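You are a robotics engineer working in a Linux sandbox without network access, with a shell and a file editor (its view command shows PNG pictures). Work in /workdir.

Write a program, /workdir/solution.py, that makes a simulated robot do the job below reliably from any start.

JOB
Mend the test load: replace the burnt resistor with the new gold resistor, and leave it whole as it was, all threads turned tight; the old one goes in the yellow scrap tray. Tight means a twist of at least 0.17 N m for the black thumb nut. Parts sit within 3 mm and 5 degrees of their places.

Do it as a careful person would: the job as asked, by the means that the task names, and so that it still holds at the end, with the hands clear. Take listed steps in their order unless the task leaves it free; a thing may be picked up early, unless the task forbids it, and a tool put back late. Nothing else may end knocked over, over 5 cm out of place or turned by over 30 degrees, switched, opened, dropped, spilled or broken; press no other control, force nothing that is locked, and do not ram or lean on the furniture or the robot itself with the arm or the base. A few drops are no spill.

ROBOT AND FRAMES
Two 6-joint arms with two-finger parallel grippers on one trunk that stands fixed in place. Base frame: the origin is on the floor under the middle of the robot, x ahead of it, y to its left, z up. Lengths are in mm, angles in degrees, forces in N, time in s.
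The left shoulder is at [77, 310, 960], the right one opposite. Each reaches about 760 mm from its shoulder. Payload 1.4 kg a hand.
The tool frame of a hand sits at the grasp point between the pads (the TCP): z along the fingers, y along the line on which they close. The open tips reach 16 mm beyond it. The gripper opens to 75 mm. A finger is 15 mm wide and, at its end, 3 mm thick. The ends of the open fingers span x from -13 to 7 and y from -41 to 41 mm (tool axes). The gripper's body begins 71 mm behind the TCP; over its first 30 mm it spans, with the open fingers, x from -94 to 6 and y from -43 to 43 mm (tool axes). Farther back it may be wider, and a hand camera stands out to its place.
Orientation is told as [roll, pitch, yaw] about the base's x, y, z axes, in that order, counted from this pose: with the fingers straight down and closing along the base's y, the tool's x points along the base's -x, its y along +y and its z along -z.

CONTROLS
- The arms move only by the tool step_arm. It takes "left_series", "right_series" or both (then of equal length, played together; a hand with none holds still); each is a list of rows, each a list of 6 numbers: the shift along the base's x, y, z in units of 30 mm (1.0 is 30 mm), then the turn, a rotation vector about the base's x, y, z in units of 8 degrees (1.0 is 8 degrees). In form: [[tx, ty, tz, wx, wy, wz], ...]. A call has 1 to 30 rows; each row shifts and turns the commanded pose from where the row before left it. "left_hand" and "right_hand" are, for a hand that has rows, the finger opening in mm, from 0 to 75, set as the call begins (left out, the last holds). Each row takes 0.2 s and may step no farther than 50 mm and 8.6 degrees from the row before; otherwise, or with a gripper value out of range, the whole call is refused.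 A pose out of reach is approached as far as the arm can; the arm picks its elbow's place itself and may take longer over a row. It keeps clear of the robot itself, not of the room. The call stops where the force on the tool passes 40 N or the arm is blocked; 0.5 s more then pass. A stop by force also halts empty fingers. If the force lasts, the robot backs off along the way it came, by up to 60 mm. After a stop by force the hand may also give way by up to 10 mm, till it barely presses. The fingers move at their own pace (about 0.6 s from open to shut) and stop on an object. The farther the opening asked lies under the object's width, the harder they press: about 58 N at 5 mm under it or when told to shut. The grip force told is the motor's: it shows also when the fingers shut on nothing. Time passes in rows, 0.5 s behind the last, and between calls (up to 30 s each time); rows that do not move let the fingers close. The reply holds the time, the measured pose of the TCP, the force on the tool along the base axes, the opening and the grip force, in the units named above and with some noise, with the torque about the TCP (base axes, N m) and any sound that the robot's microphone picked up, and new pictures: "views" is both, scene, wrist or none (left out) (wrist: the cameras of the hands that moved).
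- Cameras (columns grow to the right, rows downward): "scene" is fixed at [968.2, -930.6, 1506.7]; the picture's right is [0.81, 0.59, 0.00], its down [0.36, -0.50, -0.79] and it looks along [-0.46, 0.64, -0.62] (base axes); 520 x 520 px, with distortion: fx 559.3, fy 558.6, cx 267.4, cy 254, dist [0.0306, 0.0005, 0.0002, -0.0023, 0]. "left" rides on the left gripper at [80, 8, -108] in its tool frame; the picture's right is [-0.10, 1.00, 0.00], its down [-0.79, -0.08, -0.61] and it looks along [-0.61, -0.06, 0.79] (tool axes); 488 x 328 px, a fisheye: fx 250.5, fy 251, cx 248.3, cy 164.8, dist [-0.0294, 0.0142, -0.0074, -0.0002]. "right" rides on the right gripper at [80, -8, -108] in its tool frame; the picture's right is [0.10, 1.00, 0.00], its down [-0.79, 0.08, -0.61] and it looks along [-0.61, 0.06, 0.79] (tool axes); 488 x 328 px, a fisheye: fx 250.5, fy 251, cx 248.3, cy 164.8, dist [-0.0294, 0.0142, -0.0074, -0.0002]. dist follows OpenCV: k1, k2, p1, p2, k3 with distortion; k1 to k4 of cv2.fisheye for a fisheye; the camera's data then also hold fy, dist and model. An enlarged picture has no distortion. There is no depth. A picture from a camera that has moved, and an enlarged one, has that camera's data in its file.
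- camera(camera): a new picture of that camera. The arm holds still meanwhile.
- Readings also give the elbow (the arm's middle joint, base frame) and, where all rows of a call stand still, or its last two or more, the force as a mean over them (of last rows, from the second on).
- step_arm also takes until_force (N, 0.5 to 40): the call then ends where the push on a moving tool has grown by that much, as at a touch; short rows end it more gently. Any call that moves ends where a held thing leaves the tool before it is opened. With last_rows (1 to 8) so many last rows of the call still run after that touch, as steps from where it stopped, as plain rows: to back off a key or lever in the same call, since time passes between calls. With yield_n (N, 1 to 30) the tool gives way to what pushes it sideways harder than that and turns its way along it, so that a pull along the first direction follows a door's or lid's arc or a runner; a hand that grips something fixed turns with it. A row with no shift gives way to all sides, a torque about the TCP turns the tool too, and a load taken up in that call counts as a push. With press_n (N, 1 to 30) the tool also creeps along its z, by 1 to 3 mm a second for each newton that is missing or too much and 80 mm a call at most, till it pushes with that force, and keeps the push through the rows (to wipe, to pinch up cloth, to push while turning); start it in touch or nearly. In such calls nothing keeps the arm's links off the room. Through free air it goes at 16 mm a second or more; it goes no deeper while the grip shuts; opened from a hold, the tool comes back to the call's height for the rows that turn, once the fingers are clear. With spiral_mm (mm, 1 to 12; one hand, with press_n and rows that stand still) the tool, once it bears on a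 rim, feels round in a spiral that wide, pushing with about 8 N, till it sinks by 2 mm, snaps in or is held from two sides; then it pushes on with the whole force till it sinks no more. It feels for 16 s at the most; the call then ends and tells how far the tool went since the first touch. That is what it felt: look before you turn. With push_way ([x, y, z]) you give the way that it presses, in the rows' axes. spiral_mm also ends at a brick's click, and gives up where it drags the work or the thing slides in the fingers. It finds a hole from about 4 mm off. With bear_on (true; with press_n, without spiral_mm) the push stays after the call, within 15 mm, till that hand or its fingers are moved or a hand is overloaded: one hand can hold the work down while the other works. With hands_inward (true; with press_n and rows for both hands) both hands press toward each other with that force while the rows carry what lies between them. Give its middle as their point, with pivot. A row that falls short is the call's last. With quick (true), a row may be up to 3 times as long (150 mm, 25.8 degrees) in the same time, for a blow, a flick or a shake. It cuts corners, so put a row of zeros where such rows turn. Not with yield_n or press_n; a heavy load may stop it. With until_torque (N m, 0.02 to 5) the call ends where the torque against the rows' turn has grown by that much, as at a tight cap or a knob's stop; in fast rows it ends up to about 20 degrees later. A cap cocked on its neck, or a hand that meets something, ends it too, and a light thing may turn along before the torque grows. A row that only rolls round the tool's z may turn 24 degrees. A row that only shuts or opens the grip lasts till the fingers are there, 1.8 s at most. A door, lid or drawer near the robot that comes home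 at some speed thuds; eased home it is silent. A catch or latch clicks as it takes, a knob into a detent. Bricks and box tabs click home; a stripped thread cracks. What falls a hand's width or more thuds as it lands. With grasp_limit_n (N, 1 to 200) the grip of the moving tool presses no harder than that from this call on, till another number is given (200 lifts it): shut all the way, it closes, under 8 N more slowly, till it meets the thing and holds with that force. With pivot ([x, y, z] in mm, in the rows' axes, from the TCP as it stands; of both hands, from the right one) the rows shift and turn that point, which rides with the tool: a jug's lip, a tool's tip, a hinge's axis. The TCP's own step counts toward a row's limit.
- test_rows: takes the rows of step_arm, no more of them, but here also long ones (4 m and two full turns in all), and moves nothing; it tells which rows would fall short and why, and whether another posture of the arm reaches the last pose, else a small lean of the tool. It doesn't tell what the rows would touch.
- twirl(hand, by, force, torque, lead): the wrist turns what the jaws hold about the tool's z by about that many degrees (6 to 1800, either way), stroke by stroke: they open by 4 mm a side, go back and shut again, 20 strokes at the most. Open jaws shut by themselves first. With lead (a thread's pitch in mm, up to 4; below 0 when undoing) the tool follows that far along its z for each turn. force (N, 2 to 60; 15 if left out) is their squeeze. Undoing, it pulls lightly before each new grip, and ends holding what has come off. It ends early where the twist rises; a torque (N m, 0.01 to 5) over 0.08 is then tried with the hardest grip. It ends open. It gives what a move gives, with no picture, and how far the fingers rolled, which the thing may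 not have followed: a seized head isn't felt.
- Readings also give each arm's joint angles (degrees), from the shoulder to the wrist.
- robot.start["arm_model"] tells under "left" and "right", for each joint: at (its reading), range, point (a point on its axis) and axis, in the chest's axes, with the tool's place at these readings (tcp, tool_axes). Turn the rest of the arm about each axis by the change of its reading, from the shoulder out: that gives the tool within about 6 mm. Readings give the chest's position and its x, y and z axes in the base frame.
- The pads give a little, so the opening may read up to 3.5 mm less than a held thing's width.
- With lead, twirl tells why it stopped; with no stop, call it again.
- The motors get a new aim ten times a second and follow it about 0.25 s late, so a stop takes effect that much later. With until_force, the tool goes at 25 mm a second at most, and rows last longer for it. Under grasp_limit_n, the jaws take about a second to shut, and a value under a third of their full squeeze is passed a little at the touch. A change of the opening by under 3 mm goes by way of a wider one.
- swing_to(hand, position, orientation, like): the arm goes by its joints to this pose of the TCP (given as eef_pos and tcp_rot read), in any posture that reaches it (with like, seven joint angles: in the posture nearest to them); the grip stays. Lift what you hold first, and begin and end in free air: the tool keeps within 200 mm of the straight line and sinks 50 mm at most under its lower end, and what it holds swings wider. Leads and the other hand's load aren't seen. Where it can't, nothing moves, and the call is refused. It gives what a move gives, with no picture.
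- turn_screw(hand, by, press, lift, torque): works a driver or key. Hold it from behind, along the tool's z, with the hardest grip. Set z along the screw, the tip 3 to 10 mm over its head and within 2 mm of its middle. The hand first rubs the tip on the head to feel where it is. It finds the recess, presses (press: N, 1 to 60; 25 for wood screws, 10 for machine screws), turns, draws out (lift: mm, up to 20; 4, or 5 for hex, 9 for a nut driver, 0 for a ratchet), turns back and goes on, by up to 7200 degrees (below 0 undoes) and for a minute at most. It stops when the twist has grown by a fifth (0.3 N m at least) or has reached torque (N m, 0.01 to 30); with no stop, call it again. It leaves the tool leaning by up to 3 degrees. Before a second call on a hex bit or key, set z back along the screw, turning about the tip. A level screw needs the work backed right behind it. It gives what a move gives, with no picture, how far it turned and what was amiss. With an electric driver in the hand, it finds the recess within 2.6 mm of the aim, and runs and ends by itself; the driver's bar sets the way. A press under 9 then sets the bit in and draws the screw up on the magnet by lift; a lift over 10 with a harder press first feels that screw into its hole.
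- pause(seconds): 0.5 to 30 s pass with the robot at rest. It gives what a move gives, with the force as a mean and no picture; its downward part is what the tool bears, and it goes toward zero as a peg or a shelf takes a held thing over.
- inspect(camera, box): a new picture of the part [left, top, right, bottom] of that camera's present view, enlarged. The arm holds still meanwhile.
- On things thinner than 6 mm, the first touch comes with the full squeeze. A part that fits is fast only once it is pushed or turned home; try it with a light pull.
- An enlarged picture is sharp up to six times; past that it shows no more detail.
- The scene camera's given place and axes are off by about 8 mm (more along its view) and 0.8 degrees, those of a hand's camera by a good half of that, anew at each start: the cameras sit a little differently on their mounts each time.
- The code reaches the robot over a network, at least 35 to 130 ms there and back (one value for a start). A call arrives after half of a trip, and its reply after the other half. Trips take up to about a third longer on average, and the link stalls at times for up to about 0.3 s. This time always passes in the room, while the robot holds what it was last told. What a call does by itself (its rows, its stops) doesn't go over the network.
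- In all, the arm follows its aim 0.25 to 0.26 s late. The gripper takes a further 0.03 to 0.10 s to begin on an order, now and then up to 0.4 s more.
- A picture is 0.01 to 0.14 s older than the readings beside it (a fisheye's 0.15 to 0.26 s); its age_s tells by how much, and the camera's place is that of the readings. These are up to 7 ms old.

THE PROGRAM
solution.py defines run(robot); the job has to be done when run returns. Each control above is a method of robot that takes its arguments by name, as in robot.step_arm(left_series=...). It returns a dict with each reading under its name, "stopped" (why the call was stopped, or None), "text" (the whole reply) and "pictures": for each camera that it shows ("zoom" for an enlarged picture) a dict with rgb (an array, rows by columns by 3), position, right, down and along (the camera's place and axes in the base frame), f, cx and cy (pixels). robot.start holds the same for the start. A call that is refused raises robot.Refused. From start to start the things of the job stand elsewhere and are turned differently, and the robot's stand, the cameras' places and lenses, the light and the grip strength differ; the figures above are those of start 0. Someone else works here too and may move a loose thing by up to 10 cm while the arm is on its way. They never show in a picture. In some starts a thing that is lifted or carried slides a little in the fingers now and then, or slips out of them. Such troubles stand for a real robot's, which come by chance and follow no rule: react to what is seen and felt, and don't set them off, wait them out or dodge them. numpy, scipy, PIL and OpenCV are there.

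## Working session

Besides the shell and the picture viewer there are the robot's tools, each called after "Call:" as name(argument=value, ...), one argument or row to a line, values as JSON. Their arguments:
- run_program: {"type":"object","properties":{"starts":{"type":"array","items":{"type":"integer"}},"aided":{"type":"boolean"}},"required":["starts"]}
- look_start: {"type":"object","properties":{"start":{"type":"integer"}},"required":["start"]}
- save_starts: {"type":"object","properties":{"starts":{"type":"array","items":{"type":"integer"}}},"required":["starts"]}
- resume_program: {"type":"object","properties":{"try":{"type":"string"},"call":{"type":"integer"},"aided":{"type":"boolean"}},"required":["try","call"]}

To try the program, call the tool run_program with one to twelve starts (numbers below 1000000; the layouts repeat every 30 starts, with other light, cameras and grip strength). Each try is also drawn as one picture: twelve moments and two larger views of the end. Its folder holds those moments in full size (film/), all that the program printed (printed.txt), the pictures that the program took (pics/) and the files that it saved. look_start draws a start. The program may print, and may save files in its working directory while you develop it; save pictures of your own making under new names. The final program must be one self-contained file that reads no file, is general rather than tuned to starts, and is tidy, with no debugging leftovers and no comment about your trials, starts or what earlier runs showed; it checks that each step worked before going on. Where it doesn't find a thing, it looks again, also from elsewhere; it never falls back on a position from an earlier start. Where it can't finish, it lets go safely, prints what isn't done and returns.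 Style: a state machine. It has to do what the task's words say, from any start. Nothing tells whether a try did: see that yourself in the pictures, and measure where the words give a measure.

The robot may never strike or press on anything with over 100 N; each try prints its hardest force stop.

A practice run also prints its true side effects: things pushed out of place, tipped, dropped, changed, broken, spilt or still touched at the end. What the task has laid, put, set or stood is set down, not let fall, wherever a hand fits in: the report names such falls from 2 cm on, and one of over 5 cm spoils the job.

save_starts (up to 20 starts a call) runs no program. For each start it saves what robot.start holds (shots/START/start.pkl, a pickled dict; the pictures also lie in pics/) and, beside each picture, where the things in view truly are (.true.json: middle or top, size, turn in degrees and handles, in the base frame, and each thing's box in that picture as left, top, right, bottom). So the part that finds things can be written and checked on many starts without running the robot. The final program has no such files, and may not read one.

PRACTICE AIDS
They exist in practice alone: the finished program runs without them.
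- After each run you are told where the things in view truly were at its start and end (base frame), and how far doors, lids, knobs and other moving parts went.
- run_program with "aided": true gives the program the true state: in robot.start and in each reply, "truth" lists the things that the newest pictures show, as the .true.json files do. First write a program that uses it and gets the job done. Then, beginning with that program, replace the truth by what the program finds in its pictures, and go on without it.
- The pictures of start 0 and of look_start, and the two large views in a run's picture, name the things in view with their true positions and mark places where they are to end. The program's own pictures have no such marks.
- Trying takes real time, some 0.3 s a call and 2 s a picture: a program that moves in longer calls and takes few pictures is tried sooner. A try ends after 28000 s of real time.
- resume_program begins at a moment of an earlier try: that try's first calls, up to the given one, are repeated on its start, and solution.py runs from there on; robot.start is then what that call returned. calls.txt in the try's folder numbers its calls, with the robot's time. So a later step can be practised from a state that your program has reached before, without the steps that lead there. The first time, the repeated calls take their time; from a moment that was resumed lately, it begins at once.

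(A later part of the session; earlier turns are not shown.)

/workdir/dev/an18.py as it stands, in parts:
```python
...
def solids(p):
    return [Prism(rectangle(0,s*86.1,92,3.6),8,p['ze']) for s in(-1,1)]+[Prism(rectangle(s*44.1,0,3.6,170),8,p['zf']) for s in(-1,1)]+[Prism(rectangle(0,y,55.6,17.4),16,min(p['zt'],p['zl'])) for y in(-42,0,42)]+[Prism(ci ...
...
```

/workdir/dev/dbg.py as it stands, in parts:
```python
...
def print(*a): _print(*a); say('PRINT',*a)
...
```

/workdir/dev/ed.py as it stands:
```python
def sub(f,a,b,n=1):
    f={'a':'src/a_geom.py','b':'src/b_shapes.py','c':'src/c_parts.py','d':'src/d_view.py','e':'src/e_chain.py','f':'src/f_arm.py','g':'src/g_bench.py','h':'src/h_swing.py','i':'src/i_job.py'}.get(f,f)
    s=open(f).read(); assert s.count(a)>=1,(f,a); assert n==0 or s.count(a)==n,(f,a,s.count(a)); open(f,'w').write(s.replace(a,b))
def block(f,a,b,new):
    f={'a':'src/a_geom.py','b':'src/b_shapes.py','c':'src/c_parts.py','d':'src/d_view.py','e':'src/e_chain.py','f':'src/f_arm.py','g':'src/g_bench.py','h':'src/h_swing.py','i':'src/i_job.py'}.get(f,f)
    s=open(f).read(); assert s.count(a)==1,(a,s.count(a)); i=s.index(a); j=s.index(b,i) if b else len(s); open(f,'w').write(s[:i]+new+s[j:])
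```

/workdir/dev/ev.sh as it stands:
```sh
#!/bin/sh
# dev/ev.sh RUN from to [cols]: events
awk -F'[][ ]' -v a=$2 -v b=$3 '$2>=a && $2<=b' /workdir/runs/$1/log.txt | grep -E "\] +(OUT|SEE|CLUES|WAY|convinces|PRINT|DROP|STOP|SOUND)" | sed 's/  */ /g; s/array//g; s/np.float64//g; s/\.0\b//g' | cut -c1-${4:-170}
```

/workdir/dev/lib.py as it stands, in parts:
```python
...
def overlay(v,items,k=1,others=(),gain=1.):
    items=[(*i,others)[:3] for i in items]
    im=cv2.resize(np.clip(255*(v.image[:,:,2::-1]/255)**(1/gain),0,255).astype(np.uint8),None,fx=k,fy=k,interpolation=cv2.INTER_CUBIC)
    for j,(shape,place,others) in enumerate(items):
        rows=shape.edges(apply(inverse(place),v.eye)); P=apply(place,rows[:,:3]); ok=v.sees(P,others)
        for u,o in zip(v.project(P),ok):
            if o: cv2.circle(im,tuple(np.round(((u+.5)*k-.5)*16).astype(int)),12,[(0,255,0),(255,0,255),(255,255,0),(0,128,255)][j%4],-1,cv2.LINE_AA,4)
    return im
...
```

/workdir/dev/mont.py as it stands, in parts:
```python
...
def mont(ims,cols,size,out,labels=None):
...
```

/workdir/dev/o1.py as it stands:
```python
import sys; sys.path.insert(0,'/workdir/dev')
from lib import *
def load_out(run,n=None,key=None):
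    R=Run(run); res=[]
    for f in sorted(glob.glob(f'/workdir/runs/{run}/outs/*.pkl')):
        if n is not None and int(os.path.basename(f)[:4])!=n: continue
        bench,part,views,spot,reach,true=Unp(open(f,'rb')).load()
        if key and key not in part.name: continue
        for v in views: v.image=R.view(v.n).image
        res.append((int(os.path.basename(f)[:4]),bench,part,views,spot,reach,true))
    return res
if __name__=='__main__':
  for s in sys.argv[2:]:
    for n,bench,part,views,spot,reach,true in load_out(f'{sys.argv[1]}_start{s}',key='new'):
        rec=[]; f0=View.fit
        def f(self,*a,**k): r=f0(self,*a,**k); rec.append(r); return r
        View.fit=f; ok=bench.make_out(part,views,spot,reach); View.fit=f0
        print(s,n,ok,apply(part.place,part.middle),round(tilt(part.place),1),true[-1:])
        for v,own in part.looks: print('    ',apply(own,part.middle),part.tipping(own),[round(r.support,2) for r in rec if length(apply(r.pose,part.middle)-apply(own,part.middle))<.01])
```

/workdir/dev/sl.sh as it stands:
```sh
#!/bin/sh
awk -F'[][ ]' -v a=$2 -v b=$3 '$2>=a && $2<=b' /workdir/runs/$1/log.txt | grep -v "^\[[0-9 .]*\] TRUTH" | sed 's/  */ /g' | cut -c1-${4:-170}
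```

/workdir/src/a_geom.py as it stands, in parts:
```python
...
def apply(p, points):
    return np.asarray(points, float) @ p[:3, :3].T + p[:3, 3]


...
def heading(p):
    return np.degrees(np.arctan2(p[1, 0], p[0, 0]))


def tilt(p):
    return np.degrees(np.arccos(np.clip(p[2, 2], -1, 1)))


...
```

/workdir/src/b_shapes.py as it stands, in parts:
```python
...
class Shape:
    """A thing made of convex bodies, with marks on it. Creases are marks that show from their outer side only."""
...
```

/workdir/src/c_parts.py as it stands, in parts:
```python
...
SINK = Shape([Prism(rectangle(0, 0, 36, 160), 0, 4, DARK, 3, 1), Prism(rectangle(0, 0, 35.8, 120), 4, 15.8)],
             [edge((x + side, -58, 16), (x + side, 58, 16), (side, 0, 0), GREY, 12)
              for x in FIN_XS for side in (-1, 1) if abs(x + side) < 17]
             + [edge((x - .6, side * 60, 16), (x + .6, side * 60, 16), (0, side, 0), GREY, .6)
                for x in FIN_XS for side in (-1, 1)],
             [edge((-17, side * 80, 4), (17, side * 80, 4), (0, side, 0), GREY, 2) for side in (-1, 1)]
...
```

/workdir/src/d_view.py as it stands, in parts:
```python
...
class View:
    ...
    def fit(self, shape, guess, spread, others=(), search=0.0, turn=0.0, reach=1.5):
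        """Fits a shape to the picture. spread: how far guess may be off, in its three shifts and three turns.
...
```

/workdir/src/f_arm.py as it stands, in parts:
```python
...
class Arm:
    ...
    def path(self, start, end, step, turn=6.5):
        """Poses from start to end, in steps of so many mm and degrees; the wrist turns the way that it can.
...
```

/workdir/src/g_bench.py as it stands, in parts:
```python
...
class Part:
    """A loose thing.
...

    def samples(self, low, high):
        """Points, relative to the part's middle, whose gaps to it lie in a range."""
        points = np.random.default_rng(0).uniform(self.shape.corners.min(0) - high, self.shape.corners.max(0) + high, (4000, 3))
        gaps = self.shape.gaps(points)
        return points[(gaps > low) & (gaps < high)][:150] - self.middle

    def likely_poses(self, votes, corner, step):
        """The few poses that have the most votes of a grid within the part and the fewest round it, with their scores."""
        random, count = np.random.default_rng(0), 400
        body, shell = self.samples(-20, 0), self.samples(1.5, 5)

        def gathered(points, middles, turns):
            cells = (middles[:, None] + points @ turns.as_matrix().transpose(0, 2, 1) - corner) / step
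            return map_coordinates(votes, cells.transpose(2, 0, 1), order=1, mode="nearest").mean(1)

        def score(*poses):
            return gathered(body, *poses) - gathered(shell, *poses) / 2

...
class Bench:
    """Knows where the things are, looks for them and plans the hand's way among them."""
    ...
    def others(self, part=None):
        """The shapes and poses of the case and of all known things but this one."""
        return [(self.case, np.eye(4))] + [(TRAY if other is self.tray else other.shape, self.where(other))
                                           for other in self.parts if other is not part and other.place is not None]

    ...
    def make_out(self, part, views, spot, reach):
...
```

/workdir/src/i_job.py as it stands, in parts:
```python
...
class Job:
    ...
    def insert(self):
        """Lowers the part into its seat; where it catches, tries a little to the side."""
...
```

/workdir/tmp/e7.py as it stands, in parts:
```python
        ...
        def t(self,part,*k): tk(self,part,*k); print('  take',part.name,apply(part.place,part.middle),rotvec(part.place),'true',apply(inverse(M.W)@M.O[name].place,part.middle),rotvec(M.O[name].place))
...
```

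```bash
cd /workdir; for s in 12 11 15 23 27; do echo == $s; n=$(grep "not to be found\|cover does not show" runs/018_start$s/log.txt | head -1 | sed 's/^\[\([0-9]*\).*/\1/'); dev/ev.sh 018_start$s $((n-55)) $n 150 | grep -v "convinces.*False 0\.[012]" | head -14; done
```

```text
== 12
[694 1141.5] CLUES cover [[15, -9]] [1.07 1.11 1.23]
[706 1152.2] OUT cover [15.09 -8.54] False TRUE [([-1, 0, 64], -90, 0)]
[708 1161.7] CLUES cover [[15, -28]] [1.06 1.1 1.22]
[710 1164.2] CLUES cover [[7, -15]] [0.98 1.01 1.13]
[712 1166.8] CLUES cover [[13, -4]] [1.26 1.31 1.46]
[714 1169.7] CLUES cover [[12, -30]] [0.98 1.01 1.12]
[716 1173.4] CLUES cover [] [1.37 1.43 1.59]
[718 1175.8] CLUES cover [[23, -42]] [1.27 1.32 1.46]
[730 1186.3] convinces cover True 0.62 592
[730 1186.3] OUT cover [ 22.61 -42.04] (([ 0.2, 53.6, 64.4]), 0, 0) TRUE [([-1, 0, 64], -90, 0)]
[730 1186.3] WAY 0.37 (0, 56, 72, 7.5, 0, 0, 0, 0) [-0. 22. 0.]
[732 1194.8] convinces cover False 0.36 211
[733 1194.8] convinces cover False 0.41 233
[733 1194.8] SEE fails cover (([ 0.2, 53.6, 64.4]), 0, 0) TRUE [([-1, 0, 64], -90, 0)]
== 11
[365 686.3] OUT cover [ 2.12 76.06] False TRUE [([-9, 122, 55], -101, 24)]
[371 702.7] OUT cover [-28.41 211.26] False TRUE [([-9, 122, 55], -101, 24)]
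[373 711.2] CLUES cover [[0, 98]] [1.15 1.2 1.49]
[375 713.5] CLUES cover [[-5, 170], [-10, 17]] [1.11 1.16 1.45]
[381 724.2] OUT cover [ -4.97 169.83] False TRUE [([-9, 122, 55], -101, 24)]
[392 742.7] OUT cover [-9.92 17.37] False TRUE [([-9, 122, 55], -101, 24)]
[394 751.9] CLUES cover [[4, 70]] [1.07 1.12 1.38]
[396 754.9] CLUES cover [[3, 67]] [1.17 1.23 1.58]
[398 757.4] CLUES cover [[2, 108]] [1.12 1.18 1.5 ]
[409 768.3] OUT cover [ 2.31 108.36] False TRUE [([-9, 122, 55], -101, 24)]
[411 777.5] CLUES cover [[5, 153]] [1.2 1.24 1.52]
[413 782.2] CLUES cover [] [1.2 1.26 1.59]
[415 784.5] CLUES cover [] [1.23 1.3 1.66]
[417 786.8] CLUES cover [] [1.21 1.28 1.63]
== 15
[214 424.6] convinces cover True 0.92 308
[214 424.6] SEE cover (([-4.6, -2.3, 98.2]), -1, 1) held TRUE [([-3, -1, 96], -90, 1)]
[216 428.6] DROP cover from [-31.37 265.48 71.21] tilt 1.25
[219 434.7] PRINT Could not take off the cover: forced drop
[225 441.1] CLUES cover [[-45, 269]] [1.03 1.14 1.29]
[231 451.5] convinces cover False 0.59 897
[231 451.5] convinces cover False 0.58 874
[231 451.5] OUT cover [-45.27 269.43] False TRUE [([-34, 268, 18], -91, 4)]
[237 467.9] convinces cover False 0.41 645
[237 467.9] convinces cover False 0.41 664
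[237 467.9] convinces cover False 0.41 636
[237 467.9] OUT cover [-44.72 347.76] False TRUE [([-34, 268, 18], -91, 4)]
[239 475.7] CLUES cover [[-42, 267]] [1.06 1.18 1.35]
[241 478] CLUES cover [[-37, 277]] [1.16 1.29 1.47]
== 23
[547 839.3] OUT cover [ 10.71 113.53] False TRUE [([-2, 143, 50], -92, 20)]
[558 857.4] OUT cover [ 1.11 55.05] False TRUE [([-2, 143, 50], -92, 20)]
[560 867] CLUES cover [[24, 77]] [0.75 0.83 0.98]
[571 877.3] OUT cover [24.26 76.97] False TRUE [([-2, 143, 50], -92, 20)]
[573 885.7] CLUES cover [[10, 120]] [0.87 0.95 1.09]
[575 888] CLUES cover [[9, 119]] [0.79 0.87 0.98]
[577 890.8] CLUES cover [] [0.87 0.95 1.09]
[579 894.3] CLUES cover [[-3, 178]] [0.84 0.92 1.05]
[585 904.6] OUT cover [ -2.52 178.4 ] False TRUE [([-2, 143, 50], -92, 20)]
[587 911.4] CLUES cover [[10, 104]] [0.81 0.88 0.98]
[589 915.3] CLUES cover [] [0.96 1.05 1.21]
[591 917.4] CLUES cover [] [1. 1.1 1.27]
[593 922.5] CLUES cover [[8, 177]] [0.75 0.82 0.91]
[593 922.5] PRINT Could not fit the cover: the cover is not to be found
== 27
[202 392.6] convinces cover True 0.91 318
[202 392.6] SEE cover (([-1.5, 0.5, 96.8]), 0, 1) held TRUE [([-2, 1, 95], -90, 1)]
[204 396.5] DROP cover from [ -4.24 267.61 71.51] tilt 3.99
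[207 402.2] PRINT Could not take off the cover: forced drop
[213 408.5] CLUES cover [[-9, 262]] [0.98 1. 1.05]
[219 419] OUT cover [ -8.78 262.13] False TRUE [([-1, 267, 24], -91, 8)]
[225 434.7] convinces cover False 0.39 583
[225 434.7] convinces cover False 0.39 568
[225 434.7] convinces cover False 0.4 132
[225 434.7] OUT cover [ -2.8 352.24] False TRUE [([-1, 267, 24], -91, 8)]
[227 442.6] CLUES cover [[-9, 259]] [0.99 0.99 1.04]
[229 444.9] CLUES cover [[-8, 267]] [1.1 1.12 1.19]
[231 447.5] CLUES cover [[-16, 253]] [1.02 1.01 1.1 ]
[233 449.7] CLUES cover [[-12, 257]] [1.04 1.03 1.11]
```

```bash
cd /workdir; grep -n "def locate" -A16 old/src_ctx11/g_bench.py; cat > dev/o3.py <<'E'
import sys; sys.path.insert(0,'/workdir/dev')
from o1 import *
# o3.py run:n ... : the three views, colour mask and the best guess
ims=[]; names=[]
for a in sys.argv[1:]:
    r,n=a.split(':'); r=r if '_' in r else '018_start'+r
    for n,bench,part,views,spot,reach,true in load_out(r,int(n)):
        G=[]; f0=Part.likely_poses
        def f(self,*a): g=f0(self,*a); G.extend(g); return g
        Part.likely_poses=f; ok=bench.make_out(part,views,spot,reach); Part.likely_poses=f0
        print(a,ok,true,[(round(s,2),apply(p,part.middle).round().tolist(),round(heading(p)),round(tilt(p))) for s,p in G[:3]])
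        for v in views:
            im=overlay(v,[(part.outline,part.place if ok else G[0][1],bench.others(part))],1,gain=1.3)
            m=part.colour(*(v.image[...,:3]*bench.balance).transpose(2,0,1)).astype(np.uint8)
            im[(cv2.dilate(m,None)-m)>0]=(255,255,0); ims.append(im); names.append(a)
mont(ims,3,(420,330),'tmp/a.jpg',names)
E
python3 dev/o3.py 12:706 15:231 27:219 23:547
```

```text
266:    def locate(self, part):
267-        """Makes sure where a part lies, and whether it is in its seat."""
268-        if part.place is not None:
269-            self.look_down_on(part.place[:2, 3], part.place[2, 3] + 90)
270-            with suppress(Setback):
271-                if is_in_case(part.place[:3, 3]):
272-                    view = self.sight_case(8)
273-                    if part is self.burnt and part.seated and self.is_sooty(view, part.seat):
274-                        return
275-                return self.judge_seat(part, self.see(part, 8))
276-        self.find(part)
277-
278-    def is_sooty(self, view, place):
279-        """Whether the top of a resistor at this place is much darker than those of the sound ones."""
280-        top = np.stack(np.meshgrid(np.linspace(-24, 24, 13), np.linspace(-6, 6, 5), [20]), -1)[:, :, 0]
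281-        shades = [np.median(view.colours(apply(flat(0, y, SOCKET_FLOOR), top))[..., 1]) for y in SOCKET_YS]
282-        return np.median(view.colours(apply(place, top))[..., 1]) < .45 * max(shades)
12:706 False [([-1.0, 0.0, 64.0], -90.0, 0)] [(np.float64(0.4), [-30.0, 14.0, 57.0], 156, 54), (np.float64(0.39), [-3.0, 45.0, 78.0], -105, 37), (np.float64(0.38), [5.0, -56.0, 66.0], 59, 18)]
15:231 False [([-34.0, 268.0, 18.0], -91.0, 4)] [(np.float64(0.48), [-35.0, 243.0, 19.0], -2, 4), (np.float64(0.42), [-38.0, 327.0, 16.0], -128, 2), (np.float64(0.41), [-28.0, 325.0, 15.0], 86, 1)]
27:219 False [([-1.0, 267.0, 24.0], -91.0, 8)] [(np.float64(0.46), [-16.0, 263.0, 19.0], -172, 4), (np.float64(0.44), [-18.0, 317.0, 17.0], -143, 1), (np.float64(0.44), [11.0, 216.0, 23.0], 8, 2)]
23:547 False [([-2.0, 143.0, 50.0], -92.0, 20)] [(np.float64(0.4), [29.0, 73.0, 65.0], 58, 27), (np.float64(0.38), [20.0, 68.0, 68.0], 52, 22), (np.float64(0.36), [22.0, 70.0, 72.0], 51, 37)]
```

View /workdir/tmp/a.jpg

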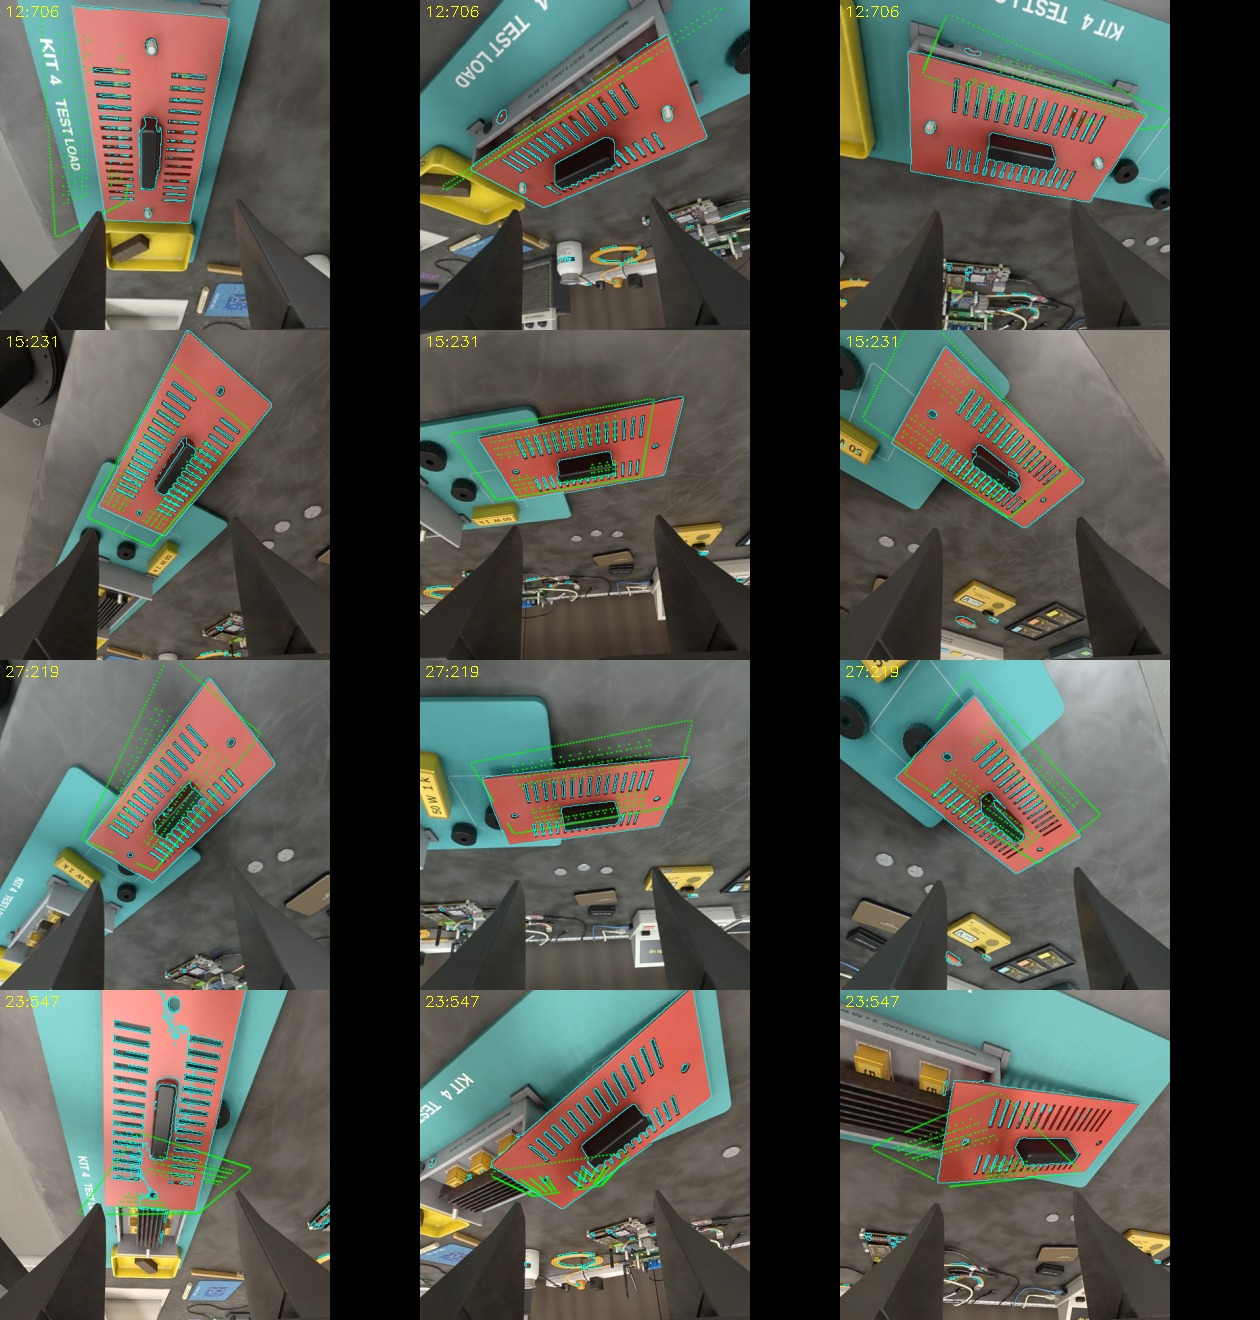

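```bash
cd /workdir; for s in 26 8 21; do echo == $s; n=$(grep "lies in the way" runs/018_start$s/log.txt | head -1 | sed 's/^\[\([0-9]*\).*/\1/'); dev/ev.sh 018_start$s $((n-30)) $n 150 | grep -v convinces | tail -6;  dev/sl.sh 018_start$s $((n-2)) $n 170 | grep " at "; done
```

```text
== 26
[504 844.6] WAY 9.7 (-90, 56, 72, 4, 0, 0, 0, 0) [-83. 46. -0.]
[506 852.1] SEE new resistor (([-21.3, 175.6, 17.8]), 7, 90) TRUE [([-22, 176, 17], -74, 90)]
[509 855.3] SEE new resistor (([-21.3, 176.2, 18.3]), 8, 90) TRUE [([-22, 176, 17], -74, 90)]
[519 866.8] SEE new resistor (([-20.3, 175.9, 41.4]), 7, 90) held TRUE [([-21, 176, 39], 35, 90)]
[521 871.7] SEE new resistor (([ -4.7, 196.9, 50.4]), 40, 15) held TRUE [([-2, 198, 48], -50, 17)]
[524 874.8] PRINT Could not fit the new resistor: something lies in the way
[522 872.9] set_down.go at [ 3.3 197.5 43.1] [-51. -25. -2.] err [ 2.3 -0.5 -1.9 -0.2 -0.6 -0.1] F [ 2.9 -0.8 -1. ] M [0.06 0.05 0. ] w 55.2 40.2
[523 873.8] set_down.feel at [ 1.1 197. 37. ] [-51. -25. -2.] err [ 0.1 -1. 0.1 -0.5 -0.3 0.1] F [ 2.8 -1.4 3.9] M [-0.46 -0.27 0.1 ] w 55.2 40.0
[524 874.8] set_down.feel at [ 0.3 195.7 34.4] [-52. -25. -3.] err [-0.5 -2.2 5.6 -1.3 0.4 0. ] F [-2.3 1.6 12.8] M [-1.33 -0.56 0.28] w 55.2 40.2
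== 8
[588 998.5] WAY 49.5 (-90, 56, 65, 12, 35, 0, 0, 0) [-91. 46. 0.]
[590 1005.1] SEE new resistor (([ -4.3, -19.9, 27.1]), -2, 103) TRUE [([-5, -20, 27], 90, 106)]
[593 1009] SEE new resistor (([ -4.6, -19.6, 26.5]), -2, 103) TRUE [([-5, -20, 27], 90, 106)]
[602 1020.1] SEE new resistor (([ -4.7, -21.9, 49.7]), 0, 101) held TRUE [([-5, -21, 48], 89, 105)]
[604 1025.1] SEE new resistor (([ 29.6, 203. , 49.9]), 20, 29) held TRUE [([30, 204, 48], -70, 33)]
[606 1027.6] PRINT Could not fit the new resistor: something lies in the way
[605 1026.5] set_down.go at [ 31.9 195.1 50.1] [-71. -33. -2.] err [ 0.9 -1.3 -1.4 -0.3 -0.2 -0.1] F [ 2.9 -1.1 -0.1] M [-0.01 0.04 0. ] w 55.2 39.7
[606 1027.6] set_down.feel at [ 31.4 195. 48.1] [-71. -33. -2.] err [ 0.4 -1.4 4.9 -0.1 0. -0.1] F [ 5.9 -1. 12.9] M [-1.6 -0.02 0.4 ] w 54.7 39.0
== 21
[166 362] SEE right thumb nut (([-46.3, 132.7, 17.6]), -114, 0) TRUE [([2, 133, 15], 5, 0), ([-46, 133, 15], 5, 0)]
[169 364.6] SEE cover (([-0. , -0. , 65.4]), 0, 0) TRUE [([0, 0, 64], -90, 0)]
[171 368.3] WAY 0.53 (0, 56, 72, 7.5, 0, 0, 0, 0) [ 0. 22. 0.]
[190 393.1] SEE cover (([-0.2, 1.6, 97.6]), 0, 0) held TRUE [([-1, 2, 96], -90, 1)]
[192 398.2] SEE cover (([-38.8, 413.1, 44. ]), 0, 1) held TRUE [([-41, 413, 38], -90, 2)]
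[196 402.9] PRINT Could not take off the cover: something lies in the way
[194 400.8] set_down.feel at [-37.3 413.9 32.5] [-1. 21. -0.] err [ 0.1 -0.3 -0.7 -0.2 0.5 -0.5] F [-0.5 0.4 3.4] M [-0.27 0.06 -0.08] w 55.5 31.5
[195 401.9] set_down.feel at [-37.8 413.9 31. ] [-1. 21. -0.] err [-0.4 -0.3 3.9 -0.2 0.5 -0.5] F [-1.7 -0.3 17.7] M [ 0.06 -0.09 -0.06] w 55.5 31.0
[196 402.9] set_down.feel at [-37.7 414. 27.6] [-1. 21. -0.] err [-0.3 -0.2 6.5 -0.2 0.4 -0.4] F [-4. -1. 23.5] M [ 0.06 -0.13 -0.03] w 55.5 31.4
```

```bash
cd /workdir; cp -r src old/src_ctx13; cat > tmp/e.py <<'E'
from ed import sub, block
block('g','    def samples(self','    def likely_poses','''    def samples(self, low, high):
        """Points, relative to the part's middle, whose gaps to it lie in a range; of a large part, level with its plate."""
        shape = self.shape if self.small or self.shape is SINK else Shape(self.shape.solids[:1])
        border = high * np.array([1, 1, self.small])
        points = np.random.default_rng(0).uniform(shape.corners.min(0) - border, shape.corners.max(0) + border, (4000, 3))
        gaps = shape.gaps(points)
        return points[(gaps > low) & (gaps < high)][:150] - self.middle

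''')
sub('g','body, shell = self.samples(-20, 0), self.samples(1.5, 5)','body, shell = self.samples(-20, 0), self.samples(1.5, 5 if self.small else 12)')
E
PYTHONPATH=dev python3 tmp/e.py; cat > dev/o4.py <<'E'
import sys; sys.path.insert(0,'/workdir/dev')
from o1 import *
# o4.py key run_start ... : all examinations of a part, against truth
def job(a):
    out=[]
    for n,bench,part,views,spot,reach,true in load_out(a if '_' in a else '018_start'+a,key=sys.argv[1]):
        true=[t for t in true if np.hypot(*(np.array(t[0][:2])-spot))<reach+20 and not(part is bench.spare and t[0][2]==26 and abs(abs(t[0][1])-42)<3)]
        if a in seen and len(seen[a])>=int(os.environ.get('N',99)): break
        key=str(true)
        if seen.setdefault(a,[]).count(key)>=int(os.environ.get('K',2)): continue
        seen[a].append(key)
        fresh=Bench(bench.arm); new=fresh.parts[bench.parts.index(part)]; part.support=new.support
        G=[]; f0=Part.likely_poses; rec=[]; c0=Bench.convinces
        def f(self,*x): g=f0(self,*x); G.extend(g); return g
        def c(self,p,fit): rec.append(round(float(fit.support),2)); return c0(self,p,fit)
        Part.likely_poses=f; Bench.convinces=c; t=time.time(); ok=bench.make_out(part,views,spot,reach); Part.likely_poses=f0; Bench.convinces=c0
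        mid=lambda p: apply(p,(part.shape.corners.min(0)+part.shape.corners.max(0))/2).round().astype(int).tolist()
        out.append(' '.join(map(str,(a,n,part.name[:5],spot.round().astype(int),'OK' if ok else '--',*([mid(part.place),round(heading(part.place)),round(tilt(part.place))] if ok else []),'sup',rec[:3],'| hull',round(G[0][0],2),mid(G[0][1]),round(heading(G[0][1])),round(tilt(G[0][1])),'| true',*[([int(x) for x in t[0]],int(t[1]+90),t[2]) for t in true]))))
    return '\n'.join(out)
seen={}
from multiprocessing import Pool
with Pool(2) as p:
    for r in p.imap(job,sys.argv[2:]):
        if r: print(r)
E
export OMP_NUM_THREADS=1; K=3 python3 dev/o4.py cover 12 18 11 15 23 27
```

```text
12 706 cover [15 -9] OK [0, 0, 65] 0 0 sup [0.99] | hull 0.97 [-1, 7, 69] 177 3 | true ([-1, 0, 64], 0, 0)
12 730 cover [ 23 -42] OK [-1, 0, 65] 0 0 sup [0.98] | hull 0.87 [-2, -16, 69] 2 4 | true ([-1, 0, 64], 0, 0)
12 749 cover [10 -4] OK [-1, 0, 65] 0 0 sup [0.99] | hull 1.09 [-2, -2, 67] 1 2 | true ([-1, 0, 64], 0, 0)
18 523 cover [ 18 -15] OK [1, -3, 64] 0 0 sup [0.98] | hull 1.07 [-2, -2, 66] 178 3 | true ([1, -1, 64], 0, 0)
18 545 cover [ 33 -38] OK [1, -3, 64] 0 0 sup [0.98] | hull 0.88 [-3, -23, 69] 2 7 | true ([1, -1, 64], 0, 0)
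18 569 cover [ 17 -12] OK [1, -3, 64] 0 0 sup [0.98] | hull 0.94 [-3, -14, 68] 3 8 | true ([1, -1, 64], 0, 0)
18 698 cover [ 18 -12] OK [1, -2, 64] 0 0 sup [0.98] | hull 1.0 [-2, -5, 65] 0 6 | true ([1, 0, 64], 0, 0)
18 720 cover [ 34 -40] OK [1, -2, 64] 0 0 sup [0.98] | hull 0.93 [3, -2, 68] -178 4 | true ([1, 0, 64], 0, 0)
18 744 cover [ 17 -12] OK [1, -2, 64] 0 0 sup [0.99] | hull 1.09 [-1, -4, 67] -177 2 | true ([1, 0, 64], 0, 0)
11 365 cover [ 2 76] OK [-9, 123, 55] -11 24 sup [0.98] | hull 0.88 [-9, 121, 56] 166 26 | true ([-9, 122, 55], -11, 24)
11 371 cover [-28 211] OK [-7, 134, 52] -12 26 sup [0.62] | hull 0.65 [-22, 135, 48] 165 45 | true ([-9, 122, 55], -11, 24)
11 381 cover [ -5 170] -- sup [0.22, 0.22, 0.15] | hull 0.9 [-14, 8, 71] 3 3 | true ([-9, 122, 55], -11, 24)
15 231 cover [-45 269] OK [-33, 268, 19] -1 4 sup [0.99] | hull 1.03 [-36, 272, 26] 178 4 | true ([-34, 268, 18], -1, 4)
15 237 cover [-45 348] OK [-32, 268, 19] -1 4 sup [0.99] | hull 0.87 [-35, 267, 24] -180 6 | true ([-34, 268, 18], -1, 4)
15 255 cover [-31 211] OK [-33, 268, 19] -1 4 sup [0.99] | hull 0.88 [-35, 272, 26] 174 11 | true ([-34, 268, 18], -1, 4)
23 547 cover [ 11 114] OK [-1, 143, 50] -2 20 sup [0.98] | hull 0.74 [1, 140, 48] -175 19 | true ([-2, 143, 50], -2, 20)
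23 558 cover [ 1 55] OK [0, 141, 48] -1 20 sup [0.71] | hull 0.6 [2, 139, 44] -169 20 | true ([-2, 143, 50], -2, 20)
23 571 cover [24 77] OK [-1, 143, 50] -2 20 sup [0.98] | hull 0.65 [1, 140, 48] 176 21 | true ([-2, 143, 50], -2, 20)
27 219 cover [ -9 262] OK [2, 263, 23] -1 7 sup [0.83] | hull 1.04 [1, 261, 23] -176 5 | true ([-1, 267, 24], -1, 8)
27 225 cover [ -3 352] OK [0, 267, 25] -1 8 sup [0.99] | hull 0.85 [-4, 266, 29] 0 11 | true ([-1, 267, 24], -1, 8)
27 241 cover [ 26 228] OK [0, 256, 25] -1 8 sup [0.68] | hull 0.98 [-2, 257, 28] 0 3 | true ([-1, 267, 24], -1, 8)
```

```bash
cd /workdir; for p in "cover" "heat sink" "burnt resistor" "thumb nut" "new resistor" "scrap tray"; do echo -n "$p: "; cat runs/018_start*/log.txt | grep -B1 "SEE \(left \|right \)\?$p" | grep "convinces" | awk '{printf "%.1f\n", int($(NF-1)*10)/10}' | sort | uniq -c | awk '{printf "%s:%s ",$2,$1}'; echo; done; export OMP_NUM_THREADS=1; python3 dev/o4.py sink 12 20 21;  python3 dev/o4.py burnt 12 17 26 23; python3 dev/o4.py nut 11 12
```

```text
cover: 0.6:2 0.8:23 0.9:62 
heat sink: 0.2:2 0.3:5 0.4:18 0.5:38 0.6:32 0.7:4 0.8:3 0.9:1 
burnt resistor: 0.3:1 0.4:1 0.5:2 0.6:6 0.7:2 0.8:2 0.9:4 
thumb nut: 0.5:1 0.6:17 0.7:31 0.8:20 0.9:54 
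new resistor: 0.4:11 0.5:30 0.6:21 0.7:46 0.8:33 0.9:12 
scrap tray: 0.6:6 0.7:19 0.8:7 
12 342 heat  [-7 59] OK [-15, 46, 54] 23 9 sup [0.78] | hull 0.79 [-17, 59, 54] -149 32 | true ([-16, 46, 54], 24, 10)
12 386 heat  [ 26 238] -- sup [0.21, 0.22, 0.18] | hull 0.75 [21, 245, 17] 83 3 | true ([-5, 250, 14], 76, 9)
12 392 heat  [108 548] -- sup [0.2, 0.16, 0.12] | hull 0.48 [111, 584, 13] -11 35 | true
12 407 heat  [115 552] -- sup [0.15, 0.15] | hull 0.26 [271, 421, 10] 76 28 | true
12 488 heat  [ 18 258] OK [-5, 248, 20] 79 36 sup [0.2, 0.25] | hull 0.83 [5, 252, 13] -92 15 | true ([-5, 250, 14], 76, 9)
20 846 heat  [ -3 192] OK [1, 198, 16] 63 0 sup [0.7] | hull 0.9 [-7, 199, 21] -116 25 | true ([-1, 198, 16], 63, 0)
20 878 heat  [ 32 156] OK [31, 160, 23] 86 7 sup [0.34] | hull 0.93 [38, 162, 21] 88 5 | true ([29, 162, 23], 86, 27)
20 884 heat  [ 114 -215] -- sup [] | hull 0.24 [-3, -94, 24] 97 54 | true
20 893 heat  [ 6 28] -- sup [0.15, 0.14, 0.17] | hull 0.84 [66, 192, 28] 0 43 | true
20 906 heat  [ 57 157] -- sup [0.22, 0.23, 0.16] | hull 0.93 [42, 163, 20] -87 6 | true ([29, 162, 23], 86, 27)
20 939 heat  [ 15 221] OK [2, 216, 16] -90 0 sup [0.7] | hull 0.81 [9, 216, 19] 89 4 | true ([1, 214, 16], 90, 0)
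21 377 heat  [ 30 114] -- sup [0.21, 0.2, 0.23] | hull 0.81 [13, 116, 48] 30 20 | true ([9, 125, 46], 23, 22)
21 393 heat  [ 28 115] OK [11, 125, 44] 26 25 sup [0.34] | hull 0.78 [12, 125, 41] -155 29 | true ([9, 125, 46], 23, 22)
21 431 heat  [ 115 -204] OK [241, -295, 30] -9 47 sup [0.26] | hull 0.56 [244, -293, 27] -7 49 | true
21 439 heat  [107 537] -- sup [0.2, 0.19, 0.2] | hull 0.52 [133, 589, 13] -166 35 | true
12 560 burnt [ -33 -181] OK [-26, -184, 18] 41 0 sup [0.84] | hull 1.05 [-22, -185, 17] -136 85 | true ([-25, -182, 21], 69, 90)
17 302 burnt [ -27 -161] OK [-28, -164, 29] -87 21 sup [0.41] | hull 0.93 [-28, -159, 33] 88 115 | true ([-28, -156, 33], 1, 90)
26 291 burnt [ -53 -217] OK [-55, -207, 44] -20 0 sup [0.61] | hull 0.98 [-55, -206, 44] -20 24 | true ([-54, -204, 43], 238, 90)
26 313 burnt [ -48 -218] OK [-55, -206, 43] -21 0 sup [0.6] | hull 0.95 [-56, -206, 44] -20 25 | true ([-54, -204, 43], 238, 90)
26 426 burnt [ -15 -164] OK [-12, -168, 18] -45 0 sup [0.74] | hull 1.04 [-9, -172, 19] 135 170 | true ([-11, -165, 21], -14, 90)
23 341 burnt [-81 -96] OK [-77, -98, 18] -92 0 sup [0.85] | hull 1.06 [-77, -98, 17] -86 84 | true ([-78, -97, 17], 93, 90)
11 100 left  [  8 147] OK [15, 147, 16] 6 0 sup [0.74] | hull 1.15 [17, 146, 17] 8 171 | true ([15, 145, 15], 20, 0)
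11 188 right [ -7 -84] OK [-22, -55, 62] -37 180 sup [0.81] | hull 0.98 [-21, -57, 65] -32 143 | true ([-22, -55, 63], -22, 180)
11 225 right [-35  58] OK [-38, 76, 43] 169 71 sup [0.41] | hull 0.45 [-41, 73, 42] -97 117 | true
11 241 right [-37  64] -- sup [0.29, 0.27, 0.17] | hull 0.44 [-43, 5, 41] -140 46 | true
11 256 right [-66 156] OK [-60, 154, 16] -141 180 sup [0.77] | hull 1.18 [-60, 154, 17] 38 171 | true ([-60, 154, 15], 80, 180)
12 171 right [75 41] OK [87, 34, 11] -158 159 sup [0.46] | hull 0.78 [86, 32, 6] 23 17 | true ([83, 33, 12], -5, 90)
12 189 right [95 30] OK [84, 34, 11] -136 80 sup [0.65] | hull 0.82 [89, 39, 10] -171 73 | true ([83, 33, 12], -5, 90)
```

```bash
cd /workdir; python3 dev/o3.py 12:386 20:878 21:377 12:342
```

```text
12:386 False [([-5.0, 250.0, 14.0], -14.0, 9)] [(np.float64(0.75), [21.0, 245.0, 19.0], 83, 3), (np.float64(0.73), [15.0, 241.0, 24.0], 79, 26), (np.float64(0.72), [36.0, 240.0, 19.0], 78, 25)]
20:878 True [([29.0, 162.0, 23.0], -4.0, 27)] [(np.float64(0.93), [39.0, 161.0, 23.0], 88, 5), (np.float64(0.87), [55.0, 156.0, 22.0], 80, 19), (np.float64(0.85), [54.0, 167.0, 25.0], -87, 44)]
21:377 False [([9.0, 125.0, 46.0], -67.0, 22)] [(np.float64(0.81), [12.0, 116.0, 50.0], 30, 20), (np.float64(0.76), [11.0, 123.0, 45.0], -153, 39), (np.float64(0.74), [21.0, 94.0, 60.0], -141, 13)]
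12:342 True [([-16.0, 46.0, 54.0], -66.0, 10)] [(np.float64(0.79), [-17.0, 58.0, 55.0], -149, 32), (np.float64(0.73), [-16.0, 48.0, 57.0], 23, 14), (np.float64(0.71), [-25.0, 66.0, 55.0], -157, 25)]
```

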